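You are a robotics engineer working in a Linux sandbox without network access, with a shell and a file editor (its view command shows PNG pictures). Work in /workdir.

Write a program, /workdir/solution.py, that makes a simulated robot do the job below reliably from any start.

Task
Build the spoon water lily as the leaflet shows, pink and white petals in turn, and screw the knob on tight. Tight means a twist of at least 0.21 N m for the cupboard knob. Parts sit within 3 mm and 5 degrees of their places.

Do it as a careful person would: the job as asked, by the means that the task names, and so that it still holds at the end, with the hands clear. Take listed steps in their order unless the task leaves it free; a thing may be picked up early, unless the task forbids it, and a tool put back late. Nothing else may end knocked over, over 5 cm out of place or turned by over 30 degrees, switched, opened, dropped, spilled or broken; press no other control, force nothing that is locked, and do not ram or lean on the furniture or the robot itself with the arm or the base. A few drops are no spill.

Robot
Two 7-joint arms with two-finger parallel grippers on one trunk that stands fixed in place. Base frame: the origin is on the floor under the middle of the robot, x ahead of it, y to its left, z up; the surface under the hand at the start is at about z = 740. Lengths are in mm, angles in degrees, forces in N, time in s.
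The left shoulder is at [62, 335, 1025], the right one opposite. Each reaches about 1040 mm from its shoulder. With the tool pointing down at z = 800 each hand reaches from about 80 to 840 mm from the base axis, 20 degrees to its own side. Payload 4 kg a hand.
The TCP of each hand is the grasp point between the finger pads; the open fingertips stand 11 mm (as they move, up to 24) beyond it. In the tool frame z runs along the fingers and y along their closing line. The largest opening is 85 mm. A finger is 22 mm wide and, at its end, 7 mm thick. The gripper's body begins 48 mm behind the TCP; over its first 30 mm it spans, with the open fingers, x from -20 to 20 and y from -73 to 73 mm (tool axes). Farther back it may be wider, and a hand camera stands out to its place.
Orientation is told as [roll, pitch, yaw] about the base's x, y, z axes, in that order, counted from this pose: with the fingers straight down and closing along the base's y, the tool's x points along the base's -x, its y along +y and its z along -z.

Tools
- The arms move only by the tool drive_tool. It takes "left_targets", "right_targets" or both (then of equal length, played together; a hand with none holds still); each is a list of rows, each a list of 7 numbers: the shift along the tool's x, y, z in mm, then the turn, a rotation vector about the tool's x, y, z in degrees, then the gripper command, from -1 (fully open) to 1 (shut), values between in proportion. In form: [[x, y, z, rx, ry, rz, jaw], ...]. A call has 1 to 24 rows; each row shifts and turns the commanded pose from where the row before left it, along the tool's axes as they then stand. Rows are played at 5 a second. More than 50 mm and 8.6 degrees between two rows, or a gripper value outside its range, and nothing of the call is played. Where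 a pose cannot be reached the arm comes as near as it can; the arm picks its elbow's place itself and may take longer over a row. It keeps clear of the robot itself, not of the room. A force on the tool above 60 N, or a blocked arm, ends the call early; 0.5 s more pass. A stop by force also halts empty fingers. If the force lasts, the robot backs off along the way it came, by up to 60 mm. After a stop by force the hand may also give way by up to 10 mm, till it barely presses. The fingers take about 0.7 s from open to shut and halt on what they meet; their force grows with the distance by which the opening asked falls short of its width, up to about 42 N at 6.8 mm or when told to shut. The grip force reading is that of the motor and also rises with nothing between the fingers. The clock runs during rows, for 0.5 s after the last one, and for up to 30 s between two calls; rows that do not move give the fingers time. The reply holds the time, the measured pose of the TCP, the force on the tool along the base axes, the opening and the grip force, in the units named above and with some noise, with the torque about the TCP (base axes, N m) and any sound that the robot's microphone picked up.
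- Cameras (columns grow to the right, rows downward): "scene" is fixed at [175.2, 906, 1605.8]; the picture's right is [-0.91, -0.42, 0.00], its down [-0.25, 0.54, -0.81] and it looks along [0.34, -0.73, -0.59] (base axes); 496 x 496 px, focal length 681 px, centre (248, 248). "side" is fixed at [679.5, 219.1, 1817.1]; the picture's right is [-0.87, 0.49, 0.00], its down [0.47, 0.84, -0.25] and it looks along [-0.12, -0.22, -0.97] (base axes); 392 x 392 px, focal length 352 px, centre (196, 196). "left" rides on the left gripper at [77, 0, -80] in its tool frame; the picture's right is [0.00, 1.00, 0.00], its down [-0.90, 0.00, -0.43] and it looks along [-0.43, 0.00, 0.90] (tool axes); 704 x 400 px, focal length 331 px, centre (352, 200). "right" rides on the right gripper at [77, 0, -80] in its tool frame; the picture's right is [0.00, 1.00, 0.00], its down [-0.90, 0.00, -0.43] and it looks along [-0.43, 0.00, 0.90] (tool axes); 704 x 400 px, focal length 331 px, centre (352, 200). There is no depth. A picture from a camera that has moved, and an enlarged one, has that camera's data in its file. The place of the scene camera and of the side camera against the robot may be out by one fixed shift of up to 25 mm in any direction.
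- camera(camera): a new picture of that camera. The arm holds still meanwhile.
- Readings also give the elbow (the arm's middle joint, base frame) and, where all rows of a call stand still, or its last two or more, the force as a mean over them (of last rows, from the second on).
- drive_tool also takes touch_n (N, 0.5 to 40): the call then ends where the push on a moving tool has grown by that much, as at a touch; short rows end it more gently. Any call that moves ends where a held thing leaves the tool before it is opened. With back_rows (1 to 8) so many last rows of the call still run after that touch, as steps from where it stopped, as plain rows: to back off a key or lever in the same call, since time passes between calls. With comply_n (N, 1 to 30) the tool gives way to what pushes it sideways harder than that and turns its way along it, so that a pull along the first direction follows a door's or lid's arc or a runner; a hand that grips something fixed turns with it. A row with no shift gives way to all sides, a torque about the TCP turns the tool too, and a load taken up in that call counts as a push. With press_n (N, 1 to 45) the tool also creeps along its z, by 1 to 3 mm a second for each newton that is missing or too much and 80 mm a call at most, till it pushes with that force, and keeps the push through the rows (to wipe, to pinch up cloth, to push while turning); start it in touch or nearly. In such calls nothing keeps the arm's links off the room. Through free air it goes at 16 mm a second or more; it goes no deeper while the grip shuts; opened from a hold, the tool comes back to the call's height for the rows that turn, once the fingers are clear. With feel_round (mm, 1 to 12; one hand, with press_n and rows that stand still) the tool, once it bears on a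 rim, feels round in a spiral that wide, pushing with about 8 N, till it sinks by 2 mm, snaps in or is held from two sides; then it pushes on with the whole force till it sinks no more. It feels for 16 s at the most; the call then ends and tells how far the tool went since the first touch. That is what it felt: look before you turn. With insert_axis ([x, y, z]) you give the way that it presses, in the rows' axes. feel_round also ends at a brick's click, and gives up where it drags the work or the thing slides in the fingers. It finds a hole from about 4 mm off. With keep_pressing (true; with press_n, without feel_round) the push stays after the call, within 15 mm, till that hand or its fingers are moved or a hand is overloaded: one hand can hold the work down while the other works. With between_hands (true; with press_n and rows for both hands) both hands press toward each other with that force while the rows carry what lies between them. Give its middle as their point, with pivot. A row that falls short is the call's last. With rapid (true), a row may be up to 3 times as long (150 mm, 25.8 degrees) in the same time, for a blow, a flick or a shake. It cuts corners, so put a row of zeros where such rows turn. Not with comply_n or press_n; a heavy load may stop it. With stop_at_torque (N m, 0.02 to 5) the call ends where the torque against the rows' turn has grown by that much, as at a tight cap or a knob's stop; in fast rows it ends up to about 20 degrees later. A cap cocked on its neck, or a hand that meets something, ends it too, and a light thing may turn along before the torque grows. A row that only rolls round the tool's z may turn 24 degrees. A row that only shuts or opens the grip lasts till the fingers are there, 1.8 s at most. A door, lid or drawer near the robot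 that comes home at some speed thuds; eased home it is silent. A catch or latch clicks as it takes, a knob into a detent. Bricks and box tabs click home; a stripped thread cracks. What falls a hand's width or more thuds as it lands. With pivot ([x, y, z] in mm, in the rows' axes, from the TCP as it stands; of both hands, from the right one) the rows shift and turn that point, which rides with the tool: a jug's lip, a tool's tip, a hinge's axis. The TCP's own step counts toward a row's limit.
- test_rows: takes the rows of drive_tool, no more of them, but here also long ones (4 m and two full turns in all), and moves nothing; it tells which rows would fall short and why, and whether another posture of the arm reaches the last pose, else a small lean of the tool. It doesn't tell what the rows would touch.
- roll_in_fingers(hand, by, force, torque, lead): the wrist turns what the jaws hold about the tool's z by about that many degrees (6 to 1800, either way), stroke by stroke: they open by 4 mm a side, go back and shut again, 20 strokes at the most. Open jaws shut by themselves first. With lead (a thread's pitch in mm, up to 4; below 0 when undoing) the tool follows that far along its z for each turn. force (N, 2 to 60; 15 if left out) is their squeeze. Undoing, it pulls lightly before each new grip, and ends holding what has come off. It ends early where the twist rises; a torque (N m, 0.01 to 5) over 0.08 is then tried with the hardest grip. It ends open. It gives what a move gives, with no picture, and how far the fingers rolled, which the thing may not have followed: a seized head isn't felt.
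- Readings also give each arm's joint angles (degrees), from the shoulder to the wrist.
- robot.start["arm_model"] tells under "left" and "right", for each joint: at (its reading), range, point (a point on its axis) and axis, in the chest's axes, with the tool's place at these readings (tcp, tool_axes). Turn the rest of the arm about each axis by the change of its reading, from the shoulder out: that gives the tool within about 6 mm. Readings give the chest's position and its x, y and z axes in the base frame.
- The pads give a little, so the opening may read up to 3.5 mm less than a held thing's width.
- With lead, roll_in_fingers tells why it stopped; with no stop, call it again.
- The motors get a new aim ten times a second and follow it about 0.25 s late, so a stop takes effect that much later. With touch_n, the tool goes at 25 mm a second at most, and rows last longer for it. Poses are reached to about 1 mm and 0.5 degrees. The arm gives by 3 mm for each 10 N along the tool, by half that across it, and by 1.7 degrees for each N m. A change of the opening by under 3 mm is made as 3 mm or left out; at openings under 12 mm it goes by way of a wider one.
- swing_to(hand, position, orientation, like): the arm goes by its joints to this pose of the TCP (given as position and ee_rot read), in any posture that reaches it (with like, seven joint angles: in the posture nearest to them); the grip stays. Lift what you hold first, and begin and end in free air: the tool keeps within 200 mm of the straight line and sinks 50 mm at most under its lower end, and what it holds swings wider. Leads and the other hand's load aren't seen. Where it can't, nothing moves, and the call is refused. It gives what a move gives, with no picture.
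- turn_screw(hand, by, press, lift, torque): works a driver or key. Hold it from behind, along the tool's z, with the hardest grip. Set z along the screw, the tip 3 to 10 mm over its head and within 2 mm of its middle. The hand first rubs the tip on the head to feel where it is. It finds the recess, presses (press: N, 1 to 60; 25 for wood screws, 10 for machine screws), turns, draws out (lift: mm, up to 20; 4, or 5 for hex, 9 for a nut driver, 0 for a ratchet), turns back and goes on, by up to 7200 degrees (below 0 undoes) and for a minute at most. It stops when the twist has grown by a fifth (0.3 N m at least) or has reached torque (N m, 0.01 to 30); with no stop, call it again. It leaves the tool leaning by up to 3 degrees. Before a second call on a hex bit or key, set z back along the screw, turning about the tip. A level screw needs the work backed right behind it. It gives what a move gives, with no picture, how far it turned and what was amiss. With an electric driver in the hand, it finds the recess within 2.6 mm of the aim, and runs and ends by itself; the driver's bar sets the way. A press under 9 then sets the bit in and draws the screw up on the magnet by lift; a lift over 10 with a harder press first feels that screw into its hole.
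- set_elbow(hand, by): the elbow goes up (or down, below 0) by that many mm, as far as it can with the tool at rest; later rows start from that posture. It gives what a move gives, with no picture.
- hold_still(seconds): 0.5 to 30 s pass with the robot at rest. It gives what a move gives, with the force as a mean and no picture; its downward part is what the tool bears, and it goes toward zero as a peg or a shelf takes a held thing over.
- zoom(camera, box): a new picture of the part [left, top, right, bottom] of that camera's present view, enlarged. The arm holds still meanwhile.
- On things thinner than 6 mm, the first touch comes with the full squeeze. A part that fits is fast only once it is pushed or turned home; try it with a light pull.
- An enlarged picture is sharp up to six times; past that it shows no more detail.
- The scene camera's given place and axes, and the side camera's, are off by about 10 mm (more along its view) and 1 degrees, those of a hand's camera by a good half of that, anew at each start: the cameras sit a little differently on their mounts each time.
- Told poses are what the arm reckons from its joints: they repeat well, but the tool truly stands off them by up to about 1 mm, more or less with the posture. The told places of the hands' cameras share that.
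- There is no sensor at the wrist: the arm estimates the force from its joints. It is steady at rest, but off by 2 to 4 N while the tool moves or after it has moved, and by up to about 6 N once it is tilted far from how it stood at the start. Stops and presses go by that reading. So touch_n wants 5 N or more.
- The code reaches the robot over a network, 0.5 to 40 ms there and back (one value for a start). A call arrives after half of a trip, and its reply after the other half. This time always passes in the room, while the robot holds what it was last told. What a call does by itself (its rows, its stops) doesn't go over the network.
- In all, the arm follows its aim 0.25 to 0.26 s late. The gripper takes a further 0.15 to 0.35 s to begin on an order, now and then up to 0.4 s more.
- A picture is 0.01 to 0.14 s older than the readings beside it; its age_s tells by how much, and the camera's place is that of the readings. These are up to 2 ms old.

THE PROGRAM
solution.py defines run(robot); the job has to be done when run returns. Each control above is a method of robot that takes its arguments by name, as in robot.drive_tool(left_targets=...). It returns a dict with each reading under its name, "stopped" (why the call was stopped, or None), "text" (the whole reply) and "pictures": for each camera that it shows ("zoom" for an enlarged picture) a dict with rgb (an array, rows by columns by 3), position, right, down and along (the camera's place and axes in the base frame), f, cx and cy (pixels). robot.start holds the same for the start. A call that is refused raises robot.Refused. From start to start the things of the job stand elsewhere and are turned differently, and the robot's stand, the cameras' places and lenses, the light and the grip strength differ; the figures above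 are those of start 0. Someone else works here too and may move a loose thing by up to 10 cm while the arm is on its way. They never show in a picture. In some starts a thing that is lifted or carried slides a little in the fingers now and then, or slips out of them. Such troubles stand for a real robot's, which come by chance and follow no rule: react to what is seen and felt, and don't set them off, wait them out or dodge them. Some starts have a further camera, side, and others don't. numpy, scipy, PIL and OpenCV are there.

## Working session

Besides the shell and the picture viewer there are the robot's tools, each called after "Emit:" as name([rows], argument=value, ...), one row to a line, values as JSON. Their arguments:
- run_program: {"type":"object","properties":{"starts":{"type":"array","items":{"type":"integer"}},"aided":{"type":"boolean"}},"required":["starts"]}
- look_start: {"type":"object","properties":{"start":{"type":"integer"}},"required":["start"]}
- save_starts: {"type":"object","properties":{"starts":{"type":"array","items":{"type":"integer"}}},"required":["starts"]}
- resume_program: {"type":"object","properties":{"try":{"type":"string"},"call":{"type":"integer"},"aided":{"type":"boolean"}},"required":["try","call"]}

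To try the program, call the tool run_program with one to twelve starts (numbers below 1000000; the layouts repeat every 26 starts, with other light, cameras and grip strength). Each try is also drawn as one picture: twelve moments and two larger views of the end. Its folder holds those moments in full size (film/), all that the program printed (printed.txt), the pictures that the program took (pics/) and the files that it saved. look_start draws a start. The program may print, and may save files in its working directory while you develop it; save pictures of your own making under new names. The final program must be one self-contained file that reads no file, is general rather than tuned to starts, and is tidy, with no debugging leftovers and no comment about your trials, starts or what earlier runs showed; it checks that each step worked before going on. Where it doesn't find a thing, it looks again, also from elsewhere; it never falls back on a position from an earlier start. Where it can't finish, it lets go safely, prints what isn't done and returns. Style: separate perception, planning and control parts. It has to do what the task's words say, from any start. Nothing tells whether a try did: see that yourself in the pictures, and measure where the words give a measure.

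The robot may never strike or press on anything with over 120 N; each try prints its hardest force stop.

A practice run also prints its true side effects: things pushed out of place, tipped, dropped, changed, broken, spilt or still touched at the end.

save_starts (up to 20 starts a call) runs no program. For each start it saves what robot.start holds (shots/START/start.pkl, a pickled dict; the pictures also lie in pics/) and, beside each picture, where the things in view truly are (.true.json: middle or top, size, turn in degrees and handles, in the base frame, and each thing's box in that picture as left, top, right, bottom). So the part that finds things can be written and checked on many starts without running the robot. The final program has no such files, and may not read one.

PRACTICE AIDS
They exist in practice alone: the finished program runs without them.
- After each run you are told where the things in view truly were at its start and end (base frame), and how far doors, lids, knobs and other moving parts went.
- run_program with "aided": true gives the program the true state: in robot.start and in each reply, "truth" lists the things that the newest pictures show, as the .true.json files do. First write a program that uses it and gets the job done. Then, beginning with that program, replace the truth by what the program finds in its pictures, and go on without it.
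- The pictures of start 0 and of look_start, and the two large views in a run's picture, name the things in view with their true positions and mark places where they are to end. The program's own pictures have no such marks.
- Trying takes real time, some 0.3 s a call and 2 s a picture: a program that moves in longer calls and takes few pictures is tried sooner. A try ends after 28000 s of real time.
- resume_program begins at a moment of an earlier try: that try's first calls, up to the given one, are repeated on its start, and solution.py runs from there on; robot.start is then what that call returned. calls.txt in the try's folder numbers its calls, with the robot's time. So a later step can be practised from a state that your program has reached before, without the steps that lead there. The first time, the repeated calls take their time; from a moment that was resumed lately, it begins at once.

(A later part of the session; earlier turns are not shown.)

```bash
cd /workdir && cat src/i_job.py && cat hooks.py
```

```text
# ======================================================================================
# The job
# ======================================================================================

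class GiveUp(Exception):
    """The job can't be finished."""


class Job(Handler):
    """The leaflet's steps in their order."""

    PATIENCE = 14               # moves and tries for one part
    VANTAGES = [np.array([x, y, TABLE]) for y in (-450, -150, 150, 450) for x in (400, 720)]

    def lacking(self, kinds):
        return [kind for kind in kinds if len(self.world.built(kind)) < LOOKS[kind].count]

    def next_kinds(self):
        return next(filter(None, map(self.lacking, STEPS)), [])

    def do(self):
        while self.next_kinds():
            self.persist(self.advance)
        if self.twist < self.TIGHT:
            raise GiveUp("the knob does not get tight")

    def persist(self, step):
        """Repeats a step till it tells that it has worked."""
        for _ in range(self.PATIENCE):
            try:
                if step():
                    return
            except Setback as setback:
                print(f"Trying again: {setback}.")
                self.recover()
        raise GiveUp("a step keeps failing")

    def recover(self):
        self.hand.rest(1.0)
        if self.aim is not None:
            self.planner.failures[self.hand.name].append(self.aim)
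            self.aim = None
        if self.world.held and not self.is_holding():
            self.lost_at = place(self.hand.pose, self.world.held.centre) * [1, 1, 0] + (TABLE + 10) * Z
            self.world.held = None

    def advance(self):
        """One move toward the next part's being built in; returns whether it is."""
        world = self.world
        if self.next_kinds() == ["tin"] and self.planner.stand_pick(world.crown):
            world.loose.append(world.lily.pop())
        kinds = self.next_kinds()
        if world.held:
            return self.deliver(seats_for(world.held.kind, world) if world.held.kind in kinds else [])
        self.find(kinds)
        pick = self.planner.stand_pick(world.lying("stand")[0]) if kinds == ["stand"] else self.choose_pick(kinds)
        if not pick:
            world.lily.append(world.lying("stand")[0])
            world.loose.remove(world.crown)
            return True
        if pick.pull is not None:
            self.drag(pick)
            return False
        self.take(pick)
        self.firm &= pick.direct
        return self.deliver(pick.seats)

    def deliver(self, wanted):
        """Builds the held part in, or else puts it down at a better place."""
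        if wanted and self.firm and self.build_in(wanted):
            return True
        self.put_down(wanted)
        return False

    def choose_pick(self, kinds):
        pick = ((self.world.built("large hub") and self.planner.clearing_pick())
                or self.planner.next_pick(kinds, self.hand.name))
        if not pick:
            self.lose(self.world.lying(*kinds)[0], "can't be taken as it seems to lie")
        return pick

    def find(self, kinds):
        """Looks for what has been lost, and makes sure that all parts of these kinds are known."""
        def lacks(some):
            return sorted(set(some) & set(self.world.missing()))

        if self.world.ground.edges is None:
            self.survey()
        if self.lost_at is not None:
            for point in [self.lost_at, *(self.lost_at + ring(130, 0, 4))]:
                if lacks(PARTS):
                    self.look_over(point)
            self.lost_at = None
        for point in self.world.ground.unknown_places()[:4] + self.VANTAGES:
            if lacks(kinds):
                self.look_over(point, 340.0)
        if lacks(kinds):
            self.survey()
        if lacks(kinds):
            raise GiveUp(f"a {lacks(kinds)[0]} is nowhere to be seen")

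    def withdraw(self):
        """Puts down what the hand holds, and clears the table; returns whether that is done."""
        if self.world.held:
            self.put_down([])
        self.park()
        return True


def run(robot):
    job = Job(robot)
    try:
        job.do()
        print(f"The lily is built, and its knob is tightened with about {job.twist:.2f} N m.")
    except GiveUp as reason:
        print(f"Stopped: {reason}. Not built in: {', '.join(job.lacking(PARTS)) or 'nothing'}.")
    try:
        job.persist(job.withdraw)
    except GiveUp:
        print("The hand could not be brought to its side.")
import pickle,time,os,traceback,builtins,zlib,base64
_S=pickle.loads(zlib.decompress(base64.b64decode(_RESUME))) if _RESUME else None
np.set_printoptions(precision=2,suppress=True,linewidth=200)
_LOG=open('log.txt','w'); _T={'calls':_S['calls'] if _S else 0,'job':None,'n':0,'fit':None}
def _log(*a):
    j=_T['job']; builtins.print(f"[{_T['calls']} {j.hand.readings['time_s'] if j else 0:.0f}s]",*a,file=_LOG,flush=True)
def print(*a): _log('PRINT',*a); builtins.print(f"[{_T['calls']}]",*[str(x)[:110] for x in a])
def _pd(p): return f"{p[:3,3].round(1)} yaw{heading(p[:,0]):.1f} tilt{tilt_of(p):.1f}"
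class _Robot:
    def __init__(s,r):
        s._r=r; s.start=dict(r.start); s.Refused=r.Refused
        if _S: s.start.update(arm_model=_S['start']['arm_model'],pictures={n:{**p,'rgb':np.zeros((400,704,3),np.uint8)} for n,p in _S['start']['pictures'].items()}); s.start={**_S['start'],**s.start}; s.start.update(r.hold_still(seconds=0.5) if 'left_position' not in r.start else {}) 
        _T['start']={**{k:v for k,v in s.start.items() if k not in('pictures','truth')},'pictures':{n:{a:b for a,b in p.items() if a!='rgb'} for n,p in s.start['pictures'].items() if n in('left','right')}}
    def __getattr__(s,n):
        def f(**k):
            try: r=getattr(s._r,n)(**k)
            except s.Refused as e:
                h=_T['job'].hand; _log('   REFUSED',n,e,'from',h.posture,h.pose[:3,3],{a:np.array(b) for a,b in k.items() if a in('like','position','orientation')},'other',[(o.posture,o.pose[:3,3]) for o in _T['job'].hands.values() if o is not h]); raise
            _T['calls']+=1
            if r.get('stopped') or 'sound' in str(list(r)) or n=='roll_in_fingers' or 'feel_round' in k:
                h=_T['job'].hand.name; _log('   call',n,{a:b for a,b in k.items() if a in('touch_n','press_n','feel_round','stop_at_torque')},'stopped:',str(r.get('stopped')).replace('the force on the tool changed by as much as was asked','touch').split('; the commanded')[0],{a:b for a,b in r.items() if not a.startswith(('left','right','chest')) and a not in('text','pictures','stopped','time_s','truth')},r.get(h+'_position'),r.get(h+'_force'),r.get(h+'_width'),r.get(h+'_ft_torque'))
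            return r
        return f
def _draw(view,solid,pose,tag):
    img=view.rgb[:,:,::-1].copy(); l,d,o,t=solid.visible_edges(place(inverse(pose),view.eye),1.5); P=place(pose,l)
    for u in view.project(P[view.shows(P)]): cv2.circle(img,(int(u[0]*16),int(u[1]*16)),10,(0,255,0),-1,cv2.LINE_AA,4)
    os.makedirs('fit',exist_ok=True); cv2.imwrite(f"fit_{_T['calls']:04d}_{tag}.jpg",img,[1,80])
_fs,_bf=fit_solid,best_fit
def fit_solid(solid,pose,views,*a,**k):
    f=_fs(solid,pose,views,*a,**k); _T['fit']=(solid,views[-1],f); return f
def best_fit(solid,poses,views,*a,**k):
    f=_bf(solid,poses,views,*a,**k); _T['fit']=(solid,views[-1],f); return f
def _wrap(cls,name,before=None,after=None,pic=False):
    old=getattr(cls,name)
    def f(s,*a,**k):
        b=before(s,*a,**k) if before else None; t=time.process_time()
        try: r=old(s,*a,**k)
        except Setback:
            if pic and _T['fit']: so,v,ft=_T['fit']; _draw(v,so,ft.pose,name+'_FAIL'); _log('  ',name,'FAIL score %.2f n%d'%(ft.score,ft.count),_pd(ft.pose))
            raise
        sc=''
        if pic: so,v,ft=_T['fit']; sc='score %.2f n%d'%(ft.score,ft.count); _draw(v,so,ft.pose,name)
        if after: _log('  ',name,after(s,b,r,*a,**k),sc,'cpu%.0f'%(time.process_time()-t) if time.process_time()-t>3 else '')
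        return r
    setattr(cls,name,f)
def _dd(a,b): d=inverse(a)@b; return f"d={d[:3,3]} r={rotation_vector(d).round(1)}"
def _gd(g,T): u=-g.tool[:3,2]; return 'pitch%.0f roll%.0f w%.0f lean%.0f'%(np.degrees(np.arctan2(u[0],u[2])),np.degrees(np.arcsin(u[1])),g.width,angle_between(T[:3,2],-Z))
def _state(j):
    w=j.world; pickle.dump({'fixed':[(t.kind,t.pose,t.score) for t in w.fixed],'loose':[(t.kind,t.pose,t.score) for t in w.loose],'lily':[(t.kind,t.pose,t.score) for t in w.lily],'H':w.ground.heights.astype(np.int16),'E':w.ground.edges,'mounts':{n:h.mount for n,h in j.hands.items()},'hand':j.hand.name,'start':_T['start']},open(f"state_{_T['calls']:04d}.pkl",'wb'))
_wrap(Job,'reach_for',lambda s,p:(_log('TAKE',p.hand,p.thing.kind,_pd(p.thing.pose),_gd(p.grasp,p.thing.pose@p.grasp.tool),'direct' if p.direct else 'DRAG' if p.pull is not None else 'RELAY' if p.seats else 'CLEAR','slot',p.seats[0].slot if p.seats else None,'cost %.1f'%p.cost),_state(s)))
_wrap(Job,'take',None,lambda s,b,r,p:f'width {s.hand.opening}')
_wrap(Job,'drag',None,lambda s,b,r,p:f'pull {p.pull}')
_wrap(Job,'lose',lambda s,t,why:_log('   LOSE',t.kind,_pd(t.pose),'opening',s.hand.opening))
_wrap(Job,'let_go',lambda s,r:s.hand.pose@s.world.held.pose,lambda s,b,r,*a:_pd(b))
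_wrap(Job,'recover',lambda s:(_state(s),_log('   at',s.hand.name,s.hand.posture.round(),s.hand.pose[:3,3].round(),'open',s.hand.opening)))
_rv=World.review
def _review(w,views):
    old=list(w.loose); P={t:t.pose for t in old}; _rv(w,views)
    ch=[f'-{t.kind} {_pd(t.pose)}' for t in old if t not in w.loose]+[f'+{t.kind} {_pd(t.pose)} s{t.score:.2f}' for t in w.loose if t not in old]+[f'~{t.kind} {_dd(P[t],t.pose)}' for t in w.loose if t in old and t.pose is not P[t]]
    if ch and len(views)<6: _log('   review','; '.join(ch))
World.review=_review
_wrap(Job,'close_in',lambda s,t,g:t.pose,lambda s,b,r,t,g:_dd(b,t.pose),True)
_wrap(Job,'check_hold',lambda s:(s.world.held.pose,s.firm),lambda s,b,r:_dd(b[0],s.world.held.pose)+(' UNFIRM' if b[1] and not s.firm else ''),True)
_wrap(Job,'measure_base',lambda s,t,*a:t.pose,lambda s,b,r,t,*a:_dd(b,t.pose),True)
_wrap(Job,'insert',None,lambda s,b,r,seat:'slot %s lean %.0f '%(r.slot,angle_between(s.hand.pose[:3,2],-Z))+_dd(r.pose,s.hand.pose@s.world.held.pose)+f' F={s.hand.force}')
_wrap(Job,'confirm',None,lambda s,b,r,t,seat:_dd(seat.pose,_T['fit'][2].pose),True)
_wrap(Job,'calibrate_on',None,lambda s,b,r,t:f'{t.kind} {_pd(t.pose)} {r} {_dd(CAMERA_MOUNT,s.hand.mount)} miss {_T.get("miss")}')
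_fm=fit_mount
def fit_mount(m): r=_fm(m); _T['miss']=(len(m),round(r[1],2)); return r
_wrap(Job,'survey',None,lambda s,b,r:f'missing {s.world.missing()}')
_wrap(Job,'look_over',None,lambda s,b,r,p,*a:f'{p.round()} {s.world.missing()}')
_wrap(Job,'tighten',lambda s:s.hand.pose,lambda s,b,r:f'{r:.3f} {_dd(b,s.hand.pose)}')
_wrap(Job,'find_lily',lambda s:s.world.crown.pose,lambda s,b,r:_dd(b,s.world.crown.pose),True)
_init=Job.__init__
def _i(s,r):
    _init(s,r); _T['job']=s
    if _S:
        w=s.world; w.fixed,w.loose,w.lily=([Thing(*t) for t in _S[k]] for k in('fixed','loose','lily')); w.ground.heights=_S['H'].astype(np.float32); w.ground.edges=_S['E']
        for n,h in s.hands.items(): h.mount=_S['mounts'][n]
        s.hand=s.hands[_S['hand']]
Job.__init__=_i
_run=run
def run(robot):
    try: _run(_Robot(robot))
    except Exception: _log(traceback.format_exc()); raise
    finally: _state(_T['job']); _log('END cpu %.0f'%time.process_time())
```

Emit:
run_program(starts=[35,37,31,34,36,29,32,39])

```text
start 35: the program ran to its end; ended at 2294 s after 1687 calls; force stops 0; side effects: none; picture: runs/034_start35/film.png
truly, at the start (base frame, mm): lily stand middle [490.0, -52.0, 795.0], turned 85.0 degrees; tart tin middle [563.0, -292.0, 748.0], turned -83.0 degrees; large hub middle [590.0, -421.0, 756.0], turned -101.0 degrees; soup spoon middle [818.0, 337.0, 743.0], turned -115.0 degrees; soup spoon middle [449.0, 360.0, 743.0], turned 109.0 degrees; soup spoon middle [413.0, 54.0, 743.0], turned 93.0 degrees; soup spoon middle [570.0, 183.0, 761.0], turned -47.0 degrees; soup spoon middle [661.0, 439.0, 743.0], turned -63.0 degrees; soup spoon middle [418.0, 309.0, 743.0], turned -53.0 degrees; soup spoon middle [675.0, 171.0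, 743.0], turned 59.0 degrees; soup spoon middle [616.0, 74.0, 743.0], turned -43.0 degrees; small hub middle [539.0, -537.0, 761.0], turned -179.0 degrees; teaspoon middle [621.0, -54.0, 742.0], turned -18.0 degrees; teaspoon middle [554.0, -206.0, 742.0], turned 110.0 degrees; teaspoon middle [830.0, -432.0, 742.0], turned -115.0 degrees; teaspoon middle [926.0, -324.0, 742.0], turned -150.0 degrees
truly, at the end (base frame, mm): lily stand middle [490.0, -51.0, 795.0], turned 85.0 degrees; tart tin middle [491.0, -51.0, 770.0], turned -31.0 degrees; large hub middle [490.0, -52.0, 780.0], turned 150.0 degrees; soup spoon middle [423.0, -70.0, 787.0], turned -165.0 degrees; soup spoon middle [525.0, 8.0, 787.0], turned 60.0 degrees; soup spoon middle [473.0, 15.0, 787.0], turned 105.0 degrees; soup spoon middle [430.0, -17.0, 787.0], turned 150.0 degrees; soup spoon middle [507.0, -119.0, 787.0], turned -75.0 degrees; soup spoon middle [455.0, -112.0, 787.0], turned -120.0 degrees; soup spoon middle [557.0, -34.0, 787.0], turned 15.0 degrees; soup spoon middle [550.0, -87.0, 787.0], turned -30.0 degrees; small hub middle [490.0, -52.0, 818.0], turned -75.0 degrees; teaspoon middle [442.0, -40.0, 817.0], turned 165.0 degrees; teaspoon middle [537.0, -64.0, 817.0], turned -15.0 degrees; teaspoon middle [476.0, -5.0, 817.0], turned 105.0 degrees; teaspoon middle [456.0, -87.0, 817.0], turned -135.0 degrees
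[1299] Trying again: the knob does not sit in its place.
[1376] Trying again: the knob can't be taken as it seems to lie.
[1685] Stopped: a knob is nowhere to be seen. Not built in: knob.

start 37: the program ran to its end; ended at 2504 s after 1910 calls; force stops 0; side effects: none; picture: runs/034_start37/film.png
truly, at the start (base frame, mm): lily stand middle [746.0, 124.0, 795.0], turned 2.0 degrees; tart tin middle [600.0, -129.0, 748.0], turned 9.0 degrees; large hub middle [416.0, -200.0, 756.0], turned 19.0 degrees; soup spoon middle [510.0, 283.0, 743.0], turned -90.0 degrees; soup spoon middle [648.0, 141.0, 743.0], turned -89.0 degrees; soup spoon middle [546.0, 50.0, 743.0], turned 123.0 degrees; soup spoon middle [522.0, 392.0, 743.0], turned 129.0 degrees; soup spoon middle [778.0, 574.0, 743.0], turned -131.0 degrees; soup spoon middle [530.0, 160.0, 743.0], turned 177.0 degrees; soup spoon middle [588.0, 480.0, 743.0], turned 56.0 degrees; soup spoon middle [732.0, 235.0, 767.0], turned 0.0 degrees; small hub middle [852.0, -400.0, 761.0], turned 164.0 degrees; teaspoon middle [639.0, -306.0, 742.0], turned -34.0 degrees; teaspoon middle [712.0, -178.0, 760.0], turned -42.0 degrees; teaspoon middle [513.0, -40.0, 742.0], turned 33.0 degrees; teaspoon middle [754.0, 34.0, 742.0], turned -122.0 degrees
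truly, at the end (base frame, mm): lily stand middle [727.0, 134.0, 795.0], turned -1.0 degrees; tart tin middle [728.0, 133.0, 770.0], turned 12.0 degrees; large hub middle [727.0, 134.0, 780.0], turned 1.0 degrees; soup spoon middle [726.0, 204.0, 787.0], turned 91.0 degrees; soup spoon middle [777.0, 86.0, 787.0], turned -44.0 degrees; soup spoon middle [729.0, 65.0, 787.0], turned -89.0 degrees; soup spoon middle [677.0, 183.0, 787.0], turned 136.0 degrees; soup spoon middle [797.0, 136.0, 787.0], turned 1.0 degrees; soup spoon middle [679.0, 84.0, 787.0], turned -134.0 degrees; soup spoon middle [658.0, 133.0, 787.0], turned -179.0 degrees; soup spoon middle [775.0, 184.0, 787.0], turned 46.0 degrees; small hub middle [727.0, 133.0, 818.0], turned -149.0 degrees; teaspoon middle [727.0, 84.0, 817.0], turned -89.0 degrees; teaspoon middle [704.0, -168.0, 746.0], turned -71.0 degrees; teaspoon middle [726.0, 182.0, 817.0], turned 91.0 degrees; teaspoon middle [684.0, 157.0, 817.0], turned 151.0 degrees
[1218] Trying again: the teaspoon can't be taken as it seems to lie.
[1527] Trying again: the teaspoon can't be taken as it seems to lie.
[1605] Trying again: the teaspoon can't be taken as it seems to lie.
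[1691] Trying again: the teaspoon can't be taken as it seems to lie.
[1890] Trying again: there is less room round the teaspoon than it seemed.
[1907] Stopped: a step keeps failing. Not built in: teaspoon, disc, knob.

start 31: the program ran to its end; ended at 2202 s after 1476 calls; force stops 0; side effects: none; picture: runs/034_start31/film.png
truly, at the start (base frame, mm): lily stand middle [675.0, 0.0, 795.0], turned -90.0 degrees; tart tin middle [582.0, -219.0, 748.0], turned -90.0 degrees; large hub middle [507.0, -406.0, 756.0], turned -160.0 degrees; soup spoon middle [836.0, 322.0, 743.0], turned 16.0 degrees; soup spoon middle [563.0, 308.0, 743.0], turned -18.0 degrees; soup spoon middle [488.0, 72.0, 743.0], turned -82.0 degrees; soup spoon middle [552.0, 139.0, 743.0], turned -167.0 degrees; soup spoon middle [713.0, 517.0, 743.0], turned -129.0 degrees; soup spoon middle [454.0, 279.0, 743.0], turned -45.0 degrees; soup spoon middle [793.0, 213.0, 743.0], turned -150.0 degrees; soup spoon middle [730.0, 121.0, 743.0], turned -4.0 degrees; small hub middle [715.0, -449.0, 761.0], turned 133.0 degrees; teaspoon middle [581.0, 65.0, 742.0], turned -118.0 degrees; teaspoon middle [445.0, -181.0, 742.0], turned -139.0 degrees; teaspoon middle [757.0, 15.0, 742.0], turned -29.0 degrees; teaspoon middle [785.0, -303.0, 760.0], turned -127.0 degrees
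truly, at the end (base frame, mm): lily stand middle [675.0, 0.0, 795.0], turned -90.0 degrees; tart tin middle [674.0, 0.0, 770.0], turned -81.0 degrees; large hub middle [674.0, 0.0, 780.0], turned 177.0 degrees; soup spoon middle [721.0, -52.0, 787.0], turned -48.0 degrees; soup spoon middle [744.0, -4.0, 787.0], turned -3.0 degrees; soup spoon middle [628.0, 51.0, 787.0], turned 132.0 degrees; soup spoon middle [726.0, 46.0, 787.0], turned 42.0 degrees; soup spoon middle [677.0, 69.0, 787.0], turned 87.0 degrees; soup spoon middle [623.0, -47.0, 787.0], turned -138.0 degrees; soup spoon middle [605.0, 3.0, 787.0], turned 177.0 degrees; small hub middle [674.0, 1.0, 818.0], turned -167.0 degrees; teaspoon middle [661.0, -46.0, 817.0], turned -107.0 degrees; teaspoon middle [722.0, 12.0, 817.0], turned 13.0 degrees; teaspoon middle [641.0, 37.0, 817.0], turned 133.0 degrees; teaspoon middle [689.0, 47.0, 817.0], turned 73.0 degrees; teaspoon middle [627.0, -10.0, 817.0], turned -167.0 degrees
[262] Trying again: the pink spoon lies otherwise than it seemed.
[270] Trying again: the pink spoon lies otherwise than it seemed.
[415] Trying again: the teaspoon is not between the fingers as it should be.
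[478] Trying again: there is less room round the teaspoon than it seemed.
[494] Trying again: the teaspoon is not between the fingers as it should be.
[1473] The lily is built, and its knob is tightened with about 0.39 N m.

start 34: the program ran to its end; ended at 2006 s after 1323 calls; force stops 0; side effects: none; picture: runs/034_start34/film.png
truly, at the start (base frame, mm): lily stand middle [612.0, 20.0, 795.0], turned 176.0 degrees; tart tin middle [586.0, -238.0, 748.0], turned -85.0 degrees; large hub middle [560.0, -370.0, 756.0], turned 55.0 degrees; soup spoon middle [586.0, 406.0, 743.0], turned -145.0 degrees; soup spoon middle [628.0, 305.0, 767.0], turned -180.0 degrees; soup spoon middle [702.0, 498.0, 743.0], turned -47.0 degrees; soup spoon middle [635.0, 146.0, 743.0], turned -44.0 degrees; soup spoon middle [770.0, 156.0, 743.0], turned 124.0 degrees; soup spoon middle [735.0, 358.0, 743.0], turned -75.0 degrees; soup spoon middle [732.0, 245.0, 767.0], turned 0.0 degrees; soup spoon middle [886.0, 341.0, 743.0], turned -164.0 degrees; small hub middle [418.0, -166.0, 761.0], turned 73.0 degrees; teaspoon middle [682.0, -53.0, 742.0], turned -106.0 degrees; teaspoon middle [690.0, -446.0, 742.0], turned 98.0 degrees; teaspoon middle [810.0, -321.0, 742.0], turned -15.0 degrees; teaspoon middle [426.0, 27.0, 742.0], turned -54.0 degrees
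truly, at the end (base frame, mm): lily stand middle [612.0, 21.0, 795.0], turned 169.0 degrees; tart tin middle [612.0, 20.0, 770.0], turned -115.0 degrees; large hub middle [612.0, 20.0, 780.0], turned -90.0 degrees; soup spoon middle [563.0, -29.0, 787.0], turned -135.0 degrees; soup spoon middle [612.0, -49.0, 787.0], turned -90.0 degrees; soup spoon middle [563.0, 69.0, 787.0], turned 135.0 degrees; soup spoon middle [543.0, 20.0, 787.0], turned -180.0 degrees; soup spoon middle [661.0, 70.0, 787.0], turned 45.0 degrees; soup spoon middle [612.0, 90.0, 787.0], turned 90.0 degrees; soup spoon middle [662.0, -28.0, 787.0], turned -45.0 degrees; soup spoon middle [682.0, 21.0, 787.0], turned 0.0 degrees; small hub middle [613.0, 21.0, 818.0], turned 98.0 degrees; teaspoon middle [568.0, 39.0, 817.0], turned 158.0 degrees; teaspoon middle [606.0, 69.0, 817.0], turned 98.0 degrees; teaspoon middle [651.0, 50.0, 817.0], turned 38.0 degrees; teaspoon middle [574.0, -9.0, 817.0], turned -142.0 degrees
[697] Trying again: there is less room round the pink spoon than it seemed.
[1320] The lily is built, and its knob is tightened with about 0.31 N m.

start 36: the program ran to its end; ended at 2559 s after 1854 calls; force stops 0; side effects: none; picture: runs/034_start36/film.png
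truly, at the start (base frame, mm): lily stand middle [443.0, 15.0, 795.0], turned 157.0 degrees; tart tin middle [515.0, -272.0, 748.0], turned -93.0 degrees; large hub middle [536.0, -389.0, 756.0], turned -91.0 degrees; soup spoon middle [457.0, 303.0, 743.0], turned -3.0 degrees; soup spoon middle [712.0, 199.0, 743.0], turned 30.0 degrees; soup spoon middle [413.0, 195.0, 743.0], turned -167.0 degrees; soup spoon middle [594.0, -77.0, 743.0], turned -53.0 degrees; soup spoon middle [794.0, 366.0, 743.0], turned -146.0 degrees; soup spoon middle [545.0, 182.0, 743.0], turned 177.0 degrees; soup spoon middle [688.0, -2.0, 743.0], turned 104.0 degrees; soup spoon middle [600.0, 23.0, 743.0], turned 132.0 degrees; small hub middle [666.0, -455.0, 761.0], turned -153.0 degrees; teaspoon middle [694.0, -178.0, 742.0], turned 100.0 degrees; teaspoon middle [387.0, -413.0, 742.0], turned 180.0 degrees; teaspoon middle [830.0, -480.0, 742.0], turned 47.0 degrees; teaspoon middle [425.0, -109.0, 742.0], turned -40.0 degrees
truly, at the end (base frame, mm): lily stand middle [443.0, 15.0, 795.0], turned 156.0 degrees; tart tin middle [443.0, 14.0, 770.0], turned -110.0 degrees; large hub middle [443.0, 14.0, 780.0], turned -137.0 degrees; soup spoon middle [374.0, 17.0, 787.0], turned 178.0 degrees; soup spoon middle [392.0, -33.0, 787.0], turned -137.0 degrees; soup spoon middle [441.0, -55.0, 787.0], turned -92.0 degrees; soup spoon middle [495.0, 61.0, 787.0], turned 43.0 degrees; soup spoon middle [513.0, 11.0, 787.0], turned -2.0 degrees; soup spoon middle [396.0, 65.0, 787.0], turned 133.0 degrees; soup spoon middle [447.0, 84.0, 787.0], turned 88.0 degrees; soup spoon middle [490.0, -37.0, 787.0], turned -47.0 degrees; small hub middle [442.0, 15.0, 818.0], turned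 87.0 degrees; teaspoon middle [439.0, -34.0, 817.0], turned -93.0 degrees; teaspoon middle [399.0, -7.0, 817.0], turned -153.0 degrees; teaspoon middle [445.0, 64.0, 817.0], turned 87.0 degrees; teaspoon middle [402.0, 42.0, 817.0], turned 147.0 degrees
[531] Trying again: there is less room round the pink spoon than it seemed.
[596] Trying again: the pink spoon is not between the fingers as it should be.
[633] Trying again: a swing was stopped: stopped (left hand): the held thing left the tool; the commanded pose is no
[856] Trying again: a move was stopped: stopped in row 4 (right hand): the held thing left the tool; the commanded p
[1122] Trying again: a move was stopped: stopped in row 11 (right hand): the held thing left the tool; the commanded 
[1545] Trying again: the knob does not sit in its place.
[1852] Stopped: a knob is nowhere to be seen. Not built in: knob.

start 29: the program ran to its end; ended at 45 s after 28 calls; force stops 0; side effects: none; picture: runs/034_start29/film.png
truly, at the start (base frame, mm): lily stand middle [387.0, 89.0, 795.0], turned -146.0 degrees; tart tin middle [452.0, -273.0, 748.0], turned -110.0 degrees; large hub middle [481.0, -503.0, 756.0], turned 8.0 degrees; soup spoon middle [397.0, 357.0, 743.0], turned -73.0 degrees; soup spoon middle [715.0, 0.0, 743.0], turned 176.0 degrees; soup spoon middle [446.0, 227.0, 743.0], turned 5.0 degrees; soup spoon middle [774.0, 233.0, 743.0], turned 66.0 degrees; soup spoon middle [660.0, 295.0, 761.0], turned -101.0 degrees; soup spoon middle [682.0, 205.0, 767.0], turned 0.0 degrees; soup spoon middle [557.0, 247.0, 743.0], turned -81.0 degrees; soup spoon middle [653.0, -102.0, 743.0], turned -51.0 degrees; small hub middle [694.0, -458.0, 761.0], turned 68.0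 degrees; teaspoon middle [565.0, -147.0, 742.0], turned -98.0 degrees; teaspoon middle [669.0, -365.0, 760.0], turned 131.0 degrees; teaspoon middle [290.0, -311.0, 742.0], turned -45.0 degrees; teaspoon middle [635.0, -443.0, 742.0], turned -171.0 degrees
truly, at the end (base frame, mm): lily stand middle [387.0, 89.0, 795.0], turned -146.0 degrees; tart tin middle [452.0, -273.0, 748.0], turned -110.0 degrees; large hub middle [481.0, -503.0, 756.0], turned 8.0 degrees; soup spoon middle [397.0, 357.0, 743.0], turned -73.0 degrees; soup spoon middle [715.0, 0.0, 743.0], turned 176.0 degrees; soup spoon middle [446.0, 227.0, 743.0], turned 5.0 degrees; soup spoon middle [774.0, 233.0, 743.0], turned 66.0 degrees; soup spoon middle [660.0, 295.0, 761.0], turned -101.0 degrees; soup spoon middle [682.0, 205.0, 767.0], turned 0.0 degrees; soup spoon middle [557.0, 247.0, 743.0], turned -81.0 degrees; soup spoon middle [653.0, -102.0, 743.0], turned -51.0 degrees; small hub middle [694.0, -458.0, 761.0], turned 68.0 degrees; teaspoon middle [565.0, -147.0, 742.0], turned -98.0 degrees; teaspoon middle [669.0, -365.0, 760.0], turned 131.0 degrees; teaspoon middle [290.0, -311.0, 742.0], turned -45.0 degrees; teaspoon middle [635.0, -443.0, 742.0], turned -171.0 degrees
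[0] Trying again: the arm finds no way there.
[1] Trying again: the arm finds no way there.
[2] Trying again: the arm finds no way there.
[3] Trying again: the arm finds no way there.
[4] Trying again: the arm finds no way there.
[5] Trying again: the arm finds no way there.
[6] Trying again: the arm finds no way there.
[7] Trying again: the arm finds no way there.
[8] Trying again: the arm finds no way there.
[9] Trying again: the arm finds no way there.
[10] Trying again: the arm finds no way there.
[11] Trying again: the arm finds no way there.
[12] Trying again: the arm finds no way there.
[13] Trying again: the arm finds no way there.
[14] Stopped: a step keeps failing. Not built in: stand, tin, large hub, pink spoon, white spoon, small hub, teaspo
[14] Trying again: the arm finds no way there.
[15] Trying again: the arm finds no way there.
[16] Trying again: the arm finds no way there.
[17] Trying again: the arm finds no way there.
[18] Trying again: the arm finds no way there.
[19] Trying again: the arm finds no way there.
[20] Trying again: the arm finds no way there.
[21] Trying again: the arm finds no way there.
[22] Trying again: the arm finds no way there.
[23] Trying again: the arm finds no way there.
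[24] Trying again: the arm finds no way there.
[25] Trying again: the arm finds no way there.
[26] Trying again: the arm finds no way there.
[27] Trying again: the arm finds no way there.
[28] The hand could not be brought to its side.

start 32: the program ran to its end; ended at 2026 s after 1345 calls; force stops 0; side effects: none; picture: runs/034_start32/film.png
truly, at the start (base frame, mm): lily stand middle [622.0, 75.0, 795.0], turned -106.0 degrees; tart tin middle [520.0, -130.0, 748.0], turned 127.0 degrees; large hub middle [401.0, -381.0, 756.0], turned 82.0 degrees; soup spoon middle [400.0, 213.0, 743.0], turned 65.0 degrees; soup spoon middle [549.0, 337.0, 743.0], turned -129.0 degrees; soup spoon middle [777.0, 358.0, 743.0], turned -133.0 degrees; soup spoon middle [563.0, 505.0, 743.0], turned -179.0 degrees; soup spoon middle [682.0, 415.0, 767.0], turned 0.0 degrees; soup spoon middle [609.0, 195.0, 744.0], turned -6.0 degrees; soup spoon middle [453.0, 398.0, 743.0], turned 169.0 degrees; soup spoon middle [701.0, 546.0, 743.0], turned -101.0 degrees; small hub middle [606.0, -447.0, 761.0], turned -10.0 degrees; teaspoon middle [440.0, 95.0, 742.0], turned 144.0 degrees; teaspoon middle [715.0, -76.0, 742.0], turned 154.0 degrees; teaspoon middle [839.0, -236.0, 742.0], turned -22.0 degrees; teaspoon middle [631.0, -108.0, 742.0], turned 87.0 degrees
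truly, at the end (base frame, mm): lily stand middle [622.0, 75.0, 795.0], turned -106.0 degrees; tart tin middle [622.0, 75.0, 770.0], turned 139.0 degrees; large hub middle [622.0, 74.0, 780.0], turned 46.0 degrees; soup spoon middle [670.0, 125.0, 787.0], turned 46.0 degrees; soup spoon middle [552.0, 73.0, 787.0], turned -179.0 degrees; soup spoon middle [672.0, 27.0, 787.0], turned -44.0 degrees; soup spoon middle [621.0, 144.0, 787.0], turned 91.0 degrees; soup spoon middle [574.0, 24.0, 787.0], turned -134.0 degrees; soup spoon middle [691.0, 77.0, 787.0], turned 1.0 degrees; soup spoon middle [571.0, 122.0, 787.0], turned 136.0 degrees; soup spoon middle [624.0, 5.0, 787.0], turned -89.0 degrees; small hub middle [622.0, 75.0, 818.0], turned 74.0 degrees; teaspoon middle [656.0, 39.0, 817.0], turned -46.0 degrees; teaspoon middle [670.0, 86.0, 817.0], turned 14.0 degrees; teaspoon middle [636.0, 121.0, 817.0], turned 74.0 degrees; teaspoon middle [575.0, 62.0, 817.0], turned -166.0 degrees
[610] Trying again: a move was stopped: stopped in row 4 (right hand): the held thing left the tool; the commanded p
[867] Trying again: a move was stopped: stopped in row 4 (left hand): the held thing left the tool; the commanded po
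[985] Trying again: the teaspoon is not between the fingers as it should be.
[1124] Trying again: the teaspoon is not between the fingers as it should be.
[1342] The lily is built, and its knob is tightened with about 0.31 N m.

start 39: the program ran to its end; ended at 2677 s after 2309 calls; force stops 0; side effects: none; picture: runs/034_start39/film.png
truly, at the start (base frame, mm): lily stand middle [643.0, 11.0, 795.0], turned -98.0 degrees; tart tin middle [509.0, -223.0, 748.0], turned -92.0 degrees; large hub middle [604.0, -484.0, 756.0], turned -134.0 degrees; soup spoon middle [570.0, 334.0, 743.0], turned 91.0 degrees; soup spoon middle [759.0, 446.0, 743.0], turned 142.0 degrees; soup spoon middle [793.0, 280.0, 743.0], turned -173.0 degrees; soup spoon middle [481.0, 214.0, 743.0], turned 102.0 degrees; soup spoon middle [379.0, 101.0, 743.0], turned -67.0 degrees; soup spoon middle [502.0, 334.0, 743.0], turned 158.0 degrees; soup spoon middle [649.0, 118.0, 743.0], turned 17.0 degrees; soup spoon middle [750.0, -34.0, 743.0], turned 90.0 degrees; small hub middle [598.0, -369.0, 761.0], turned 56.0 degrees; teaspoon middle [481.0, -28.0, 742.0], turned -137.0 degrees; teaspoon middle [766.0, -389.0, 742.0], turned -73.0 degrees; teaspoon middle [604.0, -71.0, 742.0], turned -89.0 degrees; teaspoon middle [547.0, 71.0, 742.0], turned -119.0 degrees
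truly, at the end (base frame, mm): lily stand middle [643.0, 11.0, 795.0], turned -98.0 degrees; tart tin middle [643.0, 10.0, 770.0], turned -62.0 degrees; large hub middle [644.0, 11.0, 780.0], turned -76.0 degrees; soup spoon middle [703.0, -25.0, 787.0], turned -31.0 degrees; soup spoon middle [627.0, 78.0, 787.0], turned 104.0 degrees; soup spoon middle [608.0, -49.0, 787.0], turned -121.0 degrees; soup spoon middle [711.0, 28.0, 787.0], turned 14.0 degrees; soup spoon middle [680.0, 70.0, 787.0], turned 59.0 degrees; soup spoon middle [576.0, -7.0, 787.0], turned -166.0 degrees; soup spoon middle [584.0, 46.0, 787.0], turned 149.0 degrees; soup spoon middle [661.0, -57.0, 787.0], turned -76.0 degrees; small hub middle [643.0, 12.0, 818.0], turned 179.0 degrees; teaspoon middle [667.0, 54.0, 817.0], turned 59.0 degrees; teaspoon middle [619.0, 54.0, 817.0], turned 119.0 degrees; teaspoon middle [594.0, 13.0, 817.0], turned 179.0 degrees; teaspoon middle [617.0, -30.0, 817.0], turned -121.0 degrees
[1361] Trying again: the knob does not sit in its place.
[1497] Trying again: a swing was refused: it found no way there; nothing moved.
[1559] Trying again: a swing was refused: it found no way there; nothing moved.
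[1621] Trying again: a swing was refused: it found no way there; nothing moved.
[1684] Trying again: a swing was refused: it found no way there; nothing moved.
[1747] Trying again: a swing was refused: it found no way there; nothing moved.
[1809] Trying again: a swing was refused: it found no way there; nothing moved.
[1873] Trying again: a swing was refused: it found no way there; nothing moved.
[1937] Trying again: a swing was refused: it found no way there; nothing moved.
[2001] Trying again: a swing was refused: it found no way there; nothing moved.
[2064] Trying again: a swing was refused: it found no way there; nothing moved.
[2127] Trying again: a swing was refused: it found no way there; nothing moved.
[2191] Trying again: a swing was refused: it found no way there; nothing moved.
[2254] Trying again: a swing was refused: it found no way there; nothing moved.
[2255] Stopped: a step keeps failing. Not built in: knob.
```

```bash
cd /workdir && for s in 35 36 39; do echo == $s; grep -n "TAKE.*knob" runs/034_start$s/log.txt | head -3; awk '/TAKE.*disc/{f=1} f' runs/034_start$s/log.txt | cut -c1-260 | head -42; done
```

```text
== 35
259:[1210 1689s] TAKE right knob [ 310.6 -268.9  740. ] yaw38.3 tilt0.0 pitch-0 roll-0 w31 lean0 direct slot None cost 2.0
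[1168 1630s] TAKE right disc [ 702.9 -459.9  740. ] yaw-0.2 tilt0.0 pitch-0 roll-0 w52 lean0 direct slot None cost 0.3
[1182 1660s]    close_in d=[ 0.66 -0.34 -0.1 ] r=[-0.   0.  -0.2] score 0.82 n296 
[1191 1670s]    check_hold d=[-0.07  0.03 -0.07] r=[ 0.4 -0.  -0.4] score 0.79 n125 
[1191 1670s]    take width 52.0  
[1195 1675s]    measure_base d=[ 0.67  0.52 -0.93] r=[0.1 0.  0.6] score 0.80 n65 
[1197 1676s]    check_hold d=[-0.12 -0.1   0.14] r=[-0.   0.3  0.6] score 0.80 n126 
[1201 1679s]    check_hold d=[-0.01 -0.07  0.11] r=[-0.3 -0.  -0.2] score 0.78 n125 
[1205 1682s]    call drive_tool {'touch_n': 7} stopped: stopped in row 10 (right hand): touch {'stopped in row 10 (right hand)': "the force on the tool changed by as much as was asked; the commanded pose now lies on the row's line, as far along as the tool got
[1205 1685s]    insert slot None lean 0 d=[-0.13 -0.46 -1.46] r=[-0.2  0.4 -0.2] F=[-0.2 -0.1  1.2]  
[1208 1688s]    let_go [490.  -51.4 829.2] yaw-0.2 tilt0.5  
[1210 1689s]    confirm d=[-0.41  0.37 -2.43] r=[ 0.8 -0.8  0.6] score 0.73 n174 
[1210 1689s] TAKE right knob [ 310.6 -268.9  740. ] yaw38.3 tilt0.0 pitch-0 roll-0 w31 lean0 direct slot None cost 2.0
[1224 1719s]    close_in d=[-0.11 -0.37  1.54] r=[-0.1 -0.   1.1] score 0.70 n182 
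[1230 1726s]    check_hold d=[-0.75 -0.04  1.04] r=[-0.6 -0.   0. ] score 0.63 n67 
[1230 1726s]    take width 31.2  
[1237 1740s]    measure_base d=[-0.24  0.13 -0.39] r=[-0.1  0.1  0.5] score 0.77 n48 
[1239 1742s]    check_hold d=[ 0.41 -0.08 -0.78] r=[0.7 0.3 0.7] score 0.57 n115 
[1244 1749s]    check_hold d=[-0.34 -0.16  0.15] r=[-0.4  1.1 -0.3] score 0.61 n103 
[1251 1756s]    call drive_tool {'touch_n': 7} stopped: stopped in row 4 (right hand): touch {'stopped in row 4 (right hand)': "the force on the tool changed by as much as was asked; the commanded pose now lies on the row's line, as far along as the tool got"}
[1251 1757s]    insert slot None lean 1 d=[-0.91 -0.04  0.01] r=[-0.1  0.1  0.2] F=[0.  0.  1.3]  
[1252 1757s]    call roll_in_fingers {} stopped: None {'fingers rolled': 830.0, 'strokes': 6} [489.8, -50.8, 881.7] [-0.4, 0.4, -0.7] 46.0 [0.09, 0.05, -0.05]
[1253 1822s]    call roll_in_fingers {} stopped: None {'fingers rolled': 720.0, 'strokes': 5} [489.8, -50.8, 880.2] [0.3, 1.0, -2.1] 46.0 [-0.01, 0.09, -0.01]
[1254 1883s]    call roll_in_fingers {} stopped: the twist at the wrist rose to the torque asked for {'fingers rolled': 630.0, 'strokes': 6} [490.5, -51.2, 879.0] [-0.1, 0.2, 0.2] 46.4 [0.27, 0.19, -0.12]
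[1272 1976s]    tighten 0.303 d=[ 0.62  0.58 -0.52] r=[-0.1  0.  22.6]  
[1275 1979s]    let_go [490.8 -51.2 845.9] yaw169.0 tilt0.6  
[1299 1992s]    confirm FAIL score 0.28 n227 [491.9 -48.9 845.7] yaw157.5 tilt2.7
[1299 1992s] PRINT Trying again: the knob does not sit in its place.
[1299 1992s]    at right [ 29.  13.   0. 103.  -8.  48. -68.] [ 452.  -78. 1003.] open 85.2
[1315 2003s]    look_over [491. -51. 858.] ['knob']  
[1331 2015s]    look_over [621. -51. 858.] ['knob']  
[1346 2025s]    look_over [491.  79. 858.] ['knob']  
[1362 2035s]    look_over [361. -51. 858.] ['knob']  
[1376 2044s]    review +knob [490.5  49.2 740. ] yaw34.3 tilt0.0 s0.71
[1376 2044s]    look_over [ 491. -181.  858.] []  
[1376 2044s]    LOSE knob [490.5  49.2 740. ] yaw34.3 tilt0.0 opening 85.2
[1376 2044s] PRINT Trying again: the knob can't be taken as it seems to lie.
[1376 2044s]    at right [  5.   4.   2. 100. -14.  64. -43.] [ 451. -240. 1074.] open 85.2
[1393 2058s]    look_over [491.  49. 752.] ['knob']  
[1409 2069s]    look_over [621.  49. 752.] ['knob']  
[1426 2083s]    look_over [491. 179. 752.] ['knob']  
[1442 2095s]    look_over [361.  49. 752.] ['knob']  
[1458 2107s]    look_over [491. -81. 752.] ['knob']  
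== 36
283:[1318 1820s] TAKE right knob [ 615.9 -234.   740.2] yaw39.0 tilt0.0 pitch-0 roll-0 w31 lean0 direct slot None cost 0.0
293:[1371 1879s] TAKE right knob [619.9 -47.8 740. ] yaw43.8 tilt0.0 pitch-0 roll-0 w31 lean0 direct slot None cost 0.0
[1277 1770s] TAKE right disc [ 796.5 -349.7  740. ] yaw-0.0 tilt0.0 pitch-9 roll5 w52 lean10 direct slot None cost 0.3
[1289 1788s]    close_in d=[-0.21  0.04 -0.46] r=[-0.   0.  -1.2] score 0.81 n296 
[1295 1795s]    check_hold d=[ 0.14  0.67 -0.51] r=[0.4 2.2 0. ] score 0.82 n127 
[1295 1795s]    take width 51.1  
[1300 1802s]    measure_base d=[ 0.23  0.46 -0.7 ] r=[ 0.1 -0.1  0.6] score 0.75 n42 
[1302 1803s]    check_hold d=[ 2.02 -0.9   1.14] r=[ 0.5 -1.2  0.8] score 0.75 n123 
[1306 1806s]    check_hold d=[ 0.58 -0.29  0.91] r=[ 0.1 -0.2 -0.7] score 0.77 n122 
[1313 1813s]    call drive_tool {'touch_n': 7} stopped: stopped in row 10 (right hand): touch {'stopped in row 10 (right hand)': "the force on the tool changed by as much as was asked; the commanded pose now lies on the row's line, as far along as the tool got
[1313 1816s]    insert slot None lean 11 d=[ 0.39 -0.37 -0.64] r=[-0.  -0.   0.1] F=[ 1.8  1.9 -0.7]  
[1316 1819s]    let_go [441.9  14.2 829.7] yaw0.1 tilt0.0  
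[1318 1820s]    confirm d=[ 0.44 -0.6   0.57] r=[-0.2 -1.5 -0.1] score 0.79 n183 
[1318 1820s] TAKE right knob [ 615.9 -234.   740.2] yaw39.0 tilt0.0 pitch-0 roll-0 w31 lean0 direct slot None cost 0.0
[1330 1835s]    close_in d=[-0.16 -0.2   0.94] r=[0.  0.  0.6] score 0.71 n182 
[1340 1846s]    check_hold d=[ 0.92 -1.25  0.44] r=[-0.5 -0.8 -0.1] score 0.75 n66 
[1340 1846s]    take width 31.3  
[1344 1853s]    measure_base d=[ 0.49  0.23 -0.29] r=[ 0.1 -0.  -0.5] score 0.77 n49 
[1346 1854s]    check_hold d=[ 0.15 -0.07  0.55] r=[ 0.9  0.1 -0.1] score 0.72 n66 
[1350 1862s]    check_hold d=[-0.3  -0.02  0.35] r=[-0.9  0.9 -3. ] score 0.73 n64 
[1355 1869s]    let_go [620.5 -48.9 741.5] yaw0.2 tilt0.1  
[1371 1879s]    review +knob [619.9 -47.8 740. ] yaw43.8 tilt0.0 s0.83
[1371 1879s]    look_over [621. -49. 753.] []  
[1371 1879s] TAKE right knob [619.9 -47.8 740. ] yaw43.8 tilt0.0 pitch-0 roll-0 w31 lean0 direct slot None cost 0.0
[1381 1893s]    close_in d=[ 0.22 -0.66  1.19] r=[ 0.1  0.  -0.8] score 0.74 n176 
[1388 1900s]    check_hold d=[ 0.21 -0.63  0.38] r=[-0.2 -0.7 -0.2] score 0.76 n65 
[1388 1900s]    take width 31.3  
[1392 1906s]    measure_base d=[ 0.04  0.02 -0.08] r=[ 0.1 -0.  -0.2] score 0.77 n54 
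[1394 1907s]    check_hold d=[ 0.11 -0.12  0.57] r=[0.7 0.4 0.2] score 0.72 n66 
[1398 1910s]    check_hold d=[-0.18 -0.21  0.33] r=[-0.4  3.2 -0.1] score 0.60 n116 
[1402 1914s]    call drive_tool {'touch_n': 7} stopped: stopped in row 3 (right hand): touch {'stopped in row 3 (right hand)': "the force on the tool changed by as much as was asked; the commanded pose now lies on the row's line, as far along as the tool got"}
[1402 1916s]    insert slot None lean 3 d=[ 1.04 -0.86  1.08] r=[-0.1 -0.  -0. ] F=[ 3.4  0.5 -1. ]  
[1403 1916s]    call roll_in_fingers {} stopped: None {'fingers rolled': 810.0, 'strokes': 6} [441.5, 15.3, 879.5] [1.0, 1.2, -2.0] 46.8 [-0.09, 0.28, -0.1]
[1404 1979s]    call roll_in_fingers {} stopped: None {'fingers rolled': 720.0, 'strokes': 5} [441.1, 15.7, 876.2] [0.6, 2.8, -3.1] 46.8 [-0.3, 0.36, 0.01]
[1405 2040s]    call roll_in_fingers {} stopped: the twist at the wrist rose to the torque asked for {'fingers rolled': 630.0, 'strokes': 6} [441.3, 15.4, 873.0] [0.1, 2.6, -1.9] 45.6 [-0.14, 0.04, 0.15]
[1442 2159s]    tighten 0.077 d=[0.42 0.61 0.52] r=[-0.2  0.1 51. ]  
[1443 2159s]    call roll_in_fingers {} stopped: the twist at the wrist rose to the torque asked for {'fingers rolled': 2.0, 'strokes': 2} [441.5, 15.0, 873.3] [1.7, 1.6, -2.3] 45.6 [-0.16, 0.52, -0.07]
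[1480 2222s]    tighten 0.246 d=[-0.22 -0.37  0.69] r=[ 0.1  0.1 51. ]  
[1481 2222s]    call roll_in_fingers {} stopped: the twist at the wrist rose to the torque asked for {'fingers rolled': 1.0, 'strokes': 2} [441.0, 15.8, 872.7] [1.2, 1.3, -2.4] 46.5 [0.07, 0.13, 0.0]
[1518 2285s]    tighten 0.160 d=[-0.09  0.03 -0.2 ] r=[-0.   0.2 51.1]  
[1521 2288s]    let_go [442.9  14.5 839.8] yaw-3.1 tilt1.5  
[1545 2303s]    confirm FAIL score 0.30 n236 [442.9  15.8 843.4] yaw0.1 tilt1.2
[1545 2303s] PRINT Trying again: the knob does not sit in its place.
[1545 2303s]    at right [ 42.  13.   2. 104.  -5.  46. -83.] [404. -12. 997.] open 85.2
== 39
262:[1280 1766s] TAKE right knob [ 540.8 -101.8  740.8] yaw38.4 tilt0.0 pitch-0 roll-0 w31 lean0 direct slot None cost 0.0
[1237 1708s] TAKE right disc [ 852.4 -273.4  740.9] yaw2.9 tilt0.0 pitch-17 roll-10 w52 lean20 direct slot None cost 1.2
[1251 1735s]    close_in d=[ 0.07  0.34 -0.61] r=[ 0.  -0.1  0.7] score 0.82 n297 
[1257 1742s]    check_hold d=[0.28 0.24 0.3 ] r=[ 0.2 -0.2  0.2] score 0.81 n126 
[1257 1742s]    take width 51.6  
[1262 1748s]    measure_base d=[ 0.36 -0.52 -1.23] r=[0.1 0.  0.1] score 0.66 n49 
[1264 1749s]    check_hold d=[ 0.03  0.01 -0.06] r=[-0.  -0.1 -0.3] score 0.82 n126 
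[1268 1752s]    check_hold d=[ 0.1   0.06 -0.06] r=[ 0.1 -0.   0. ] score 0.81 n127 
[1275 1761s]    insert slot None lean 20 d=[ 0.44  0.34 -0.48] r=[ 0.  -0.1  0.2] F=[-2.1  2.5  3.2]  
[1278 1765s]    let_go [643.6  11.8 829.5] yaw30.2 tilt0.1  
[1280 1766s]    confirm d=[ 0.24  0.13 -0.67] r=[ 0.1 -0.5  0.5] score 0.83 n175 
[1280 1766s] TAKE right knob [ 540.8 -101.8  740.8] yaw38.4 tilt0.0 pitch-0 roll-0 w31 lean0 direct slot None cost 0.0
[1292 1784s]    close_in d=[ 0.23 -0.11  0.6 ] r=[ 0.  0. -0.] score 0.72 n185 
[1298 1791s]    check_hold d=[0.42 0.22 0.33] r=[ 0.3 -0.1 -0.5] score 0.75 n66 
[1298 1791s]    take width 31.3  
[1303 1798s]    measure_base d=[ 0.46 -0.62  0.25] r=[-0.  -0.  -0.1] score 0.77 n44 
[1305 1799s]    check_hold d=[-0.21  0.1  -0.05] r=[0.2 0.2 0.1] score 0.52 n114 
[1309 1802s]    check_hold d=[ 0.29 -0.07  0.  ] r=[-0.6 -1.2  0.1] score 0.58 n97 
[1311 1804s]    call drive_tool {'touch_n': 7} stopped: stopped in row 3 (right hand): touch {'stopped in row 3 (right hand)': "the force on the tool changed by as much as was asked; the commanded pose now lies on the row's line, as far along as the tool got"}
[1311 1805s]    insert slot None lean 1 d=[ 0.49 -0.07 -0.09] r=[ 0.  -0.1  0.1] F=[-0.7  3.3  0.3]  
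[1312 1805s]    call roll_in_fingers {} stopped: None {'fingers rolled': 830.0, 'strokes': 6} [644.0, 11.5, 880.9] [0.4, 1.8, -2.2] 45.5 [-0.29, -0.02, 0.23]
[1313 1869s]    call roll_in_fingers {} stopped: None {'fingers rolled': 720.0, 'strokes': 5} [644.0, 11.6, 879.5] [-1.7, 3.3, -1.0] 45.5 [-0.54, -0.18, 0.23]
[1314 1930s]    call roll_in_fingers {} stopped: the twist at the wrist rose to the torque asked for {'fingers rolled': 630.0, 'strokes': 6} [643.1, 11.3, 878.9] [2.3, 2.3, -0.7] 46.4 [-0.54, 0.34, 0.19]
[1333 2021s]    tighten 0.337 d=[ 0.11  0.49 -1.2 ] r=[ 0.3  0.5 24. ]  
[1336 2024s]    let_go [643.1  11.  846.5] yaw18.9 tilt0.1  
[1361 2040s]    confirm FAIL score 0.25 n237 [645.3  11.7 843.6] yaw7.0 tilt2.0
[1361 2040s] PRINT Trying again: the knob does not sit in its place.
[1361 2040s]    at right [ 20.  27.   0.  88. -25.  44.  -8.] [590. -48. 990.] open 85.3
[1377 2051s]    look_over [643.  11. 858.] ['knob']  
[1391 2060s]    look_over [773.  11. 858.] ['knob']  
[1405 2069s]    look_over [643. 141. 858.] ['knob']  
[1420 2078s]    look_over [513.  11. 858.] ['knob']  
[1435 2089s]    look_over [ 643. -119.  858.] ['knob']  
[1452 2103s]    look_over [533. 641. 740.] ['knob']  
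[1466 2112s]    look_over [622. 645. 740.] ['knob']  
[1473 2116s]    look_over [531. 727. 740.] ['knob']  
[1480 2119s]    look_over [622. 715. 740.] ['knob']  
[1496 2131s]    look_over [ 400. -450.  740.] ['knob']  
[1496 2131s]    REFUSED swing_to it found no way there; nothing moved from [-72.9 -21.3  -0.6 137.7 -33.   56.2  -1.2] [ 251.6 -465.6 1007.2] {'position': array([ 246.8 , -449.94, 1102.23]), 'orientation': array([-39.49,  30.6 ,  85.94]), 'like': array([-72.9,
[1497 2133s]    REFUSED swing_to it found no way there; nothing moved from [-71.1 -36.7  -0.2 137.8 -32.2  55.4  -2.9] [ 250.7 -462.9 1055.9] {'position': array([ 246.8 , -449.94, 1102.23]), 'orientation': array([-39.49,  30.6 ,  85.94]), 'like': array([-72.9,
[1497 2133s]    REFUSED swing_to it found no way there; nothing moved from [-71.1 -36.7  -0.2 137.8 -32.2  55.4  -2.9] [ 250.7 -462.9 1055.9] {'position': array([ 249.29, -457.75, 1079.94]), 'orientation': array([-36.74,  23.62,  87.15]), 'like': array([-72.  
[1497 2133s]    REFUSED swing_to it found no way there; nothing moved from [-71.1 -36.7  -0.2 137.8 -32.2  55.4  -2.9] [ 250.7 -462.9 1055.9] {'position': array([ 250.29, -460.6 , 1068.25]), 'orientation': array([-35.39,  20.14,  87.62]), 'like': array([-71.55
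[1497 2133s] PRINT Trying again: a swing was refused: it found no way there; nothing moved.
```

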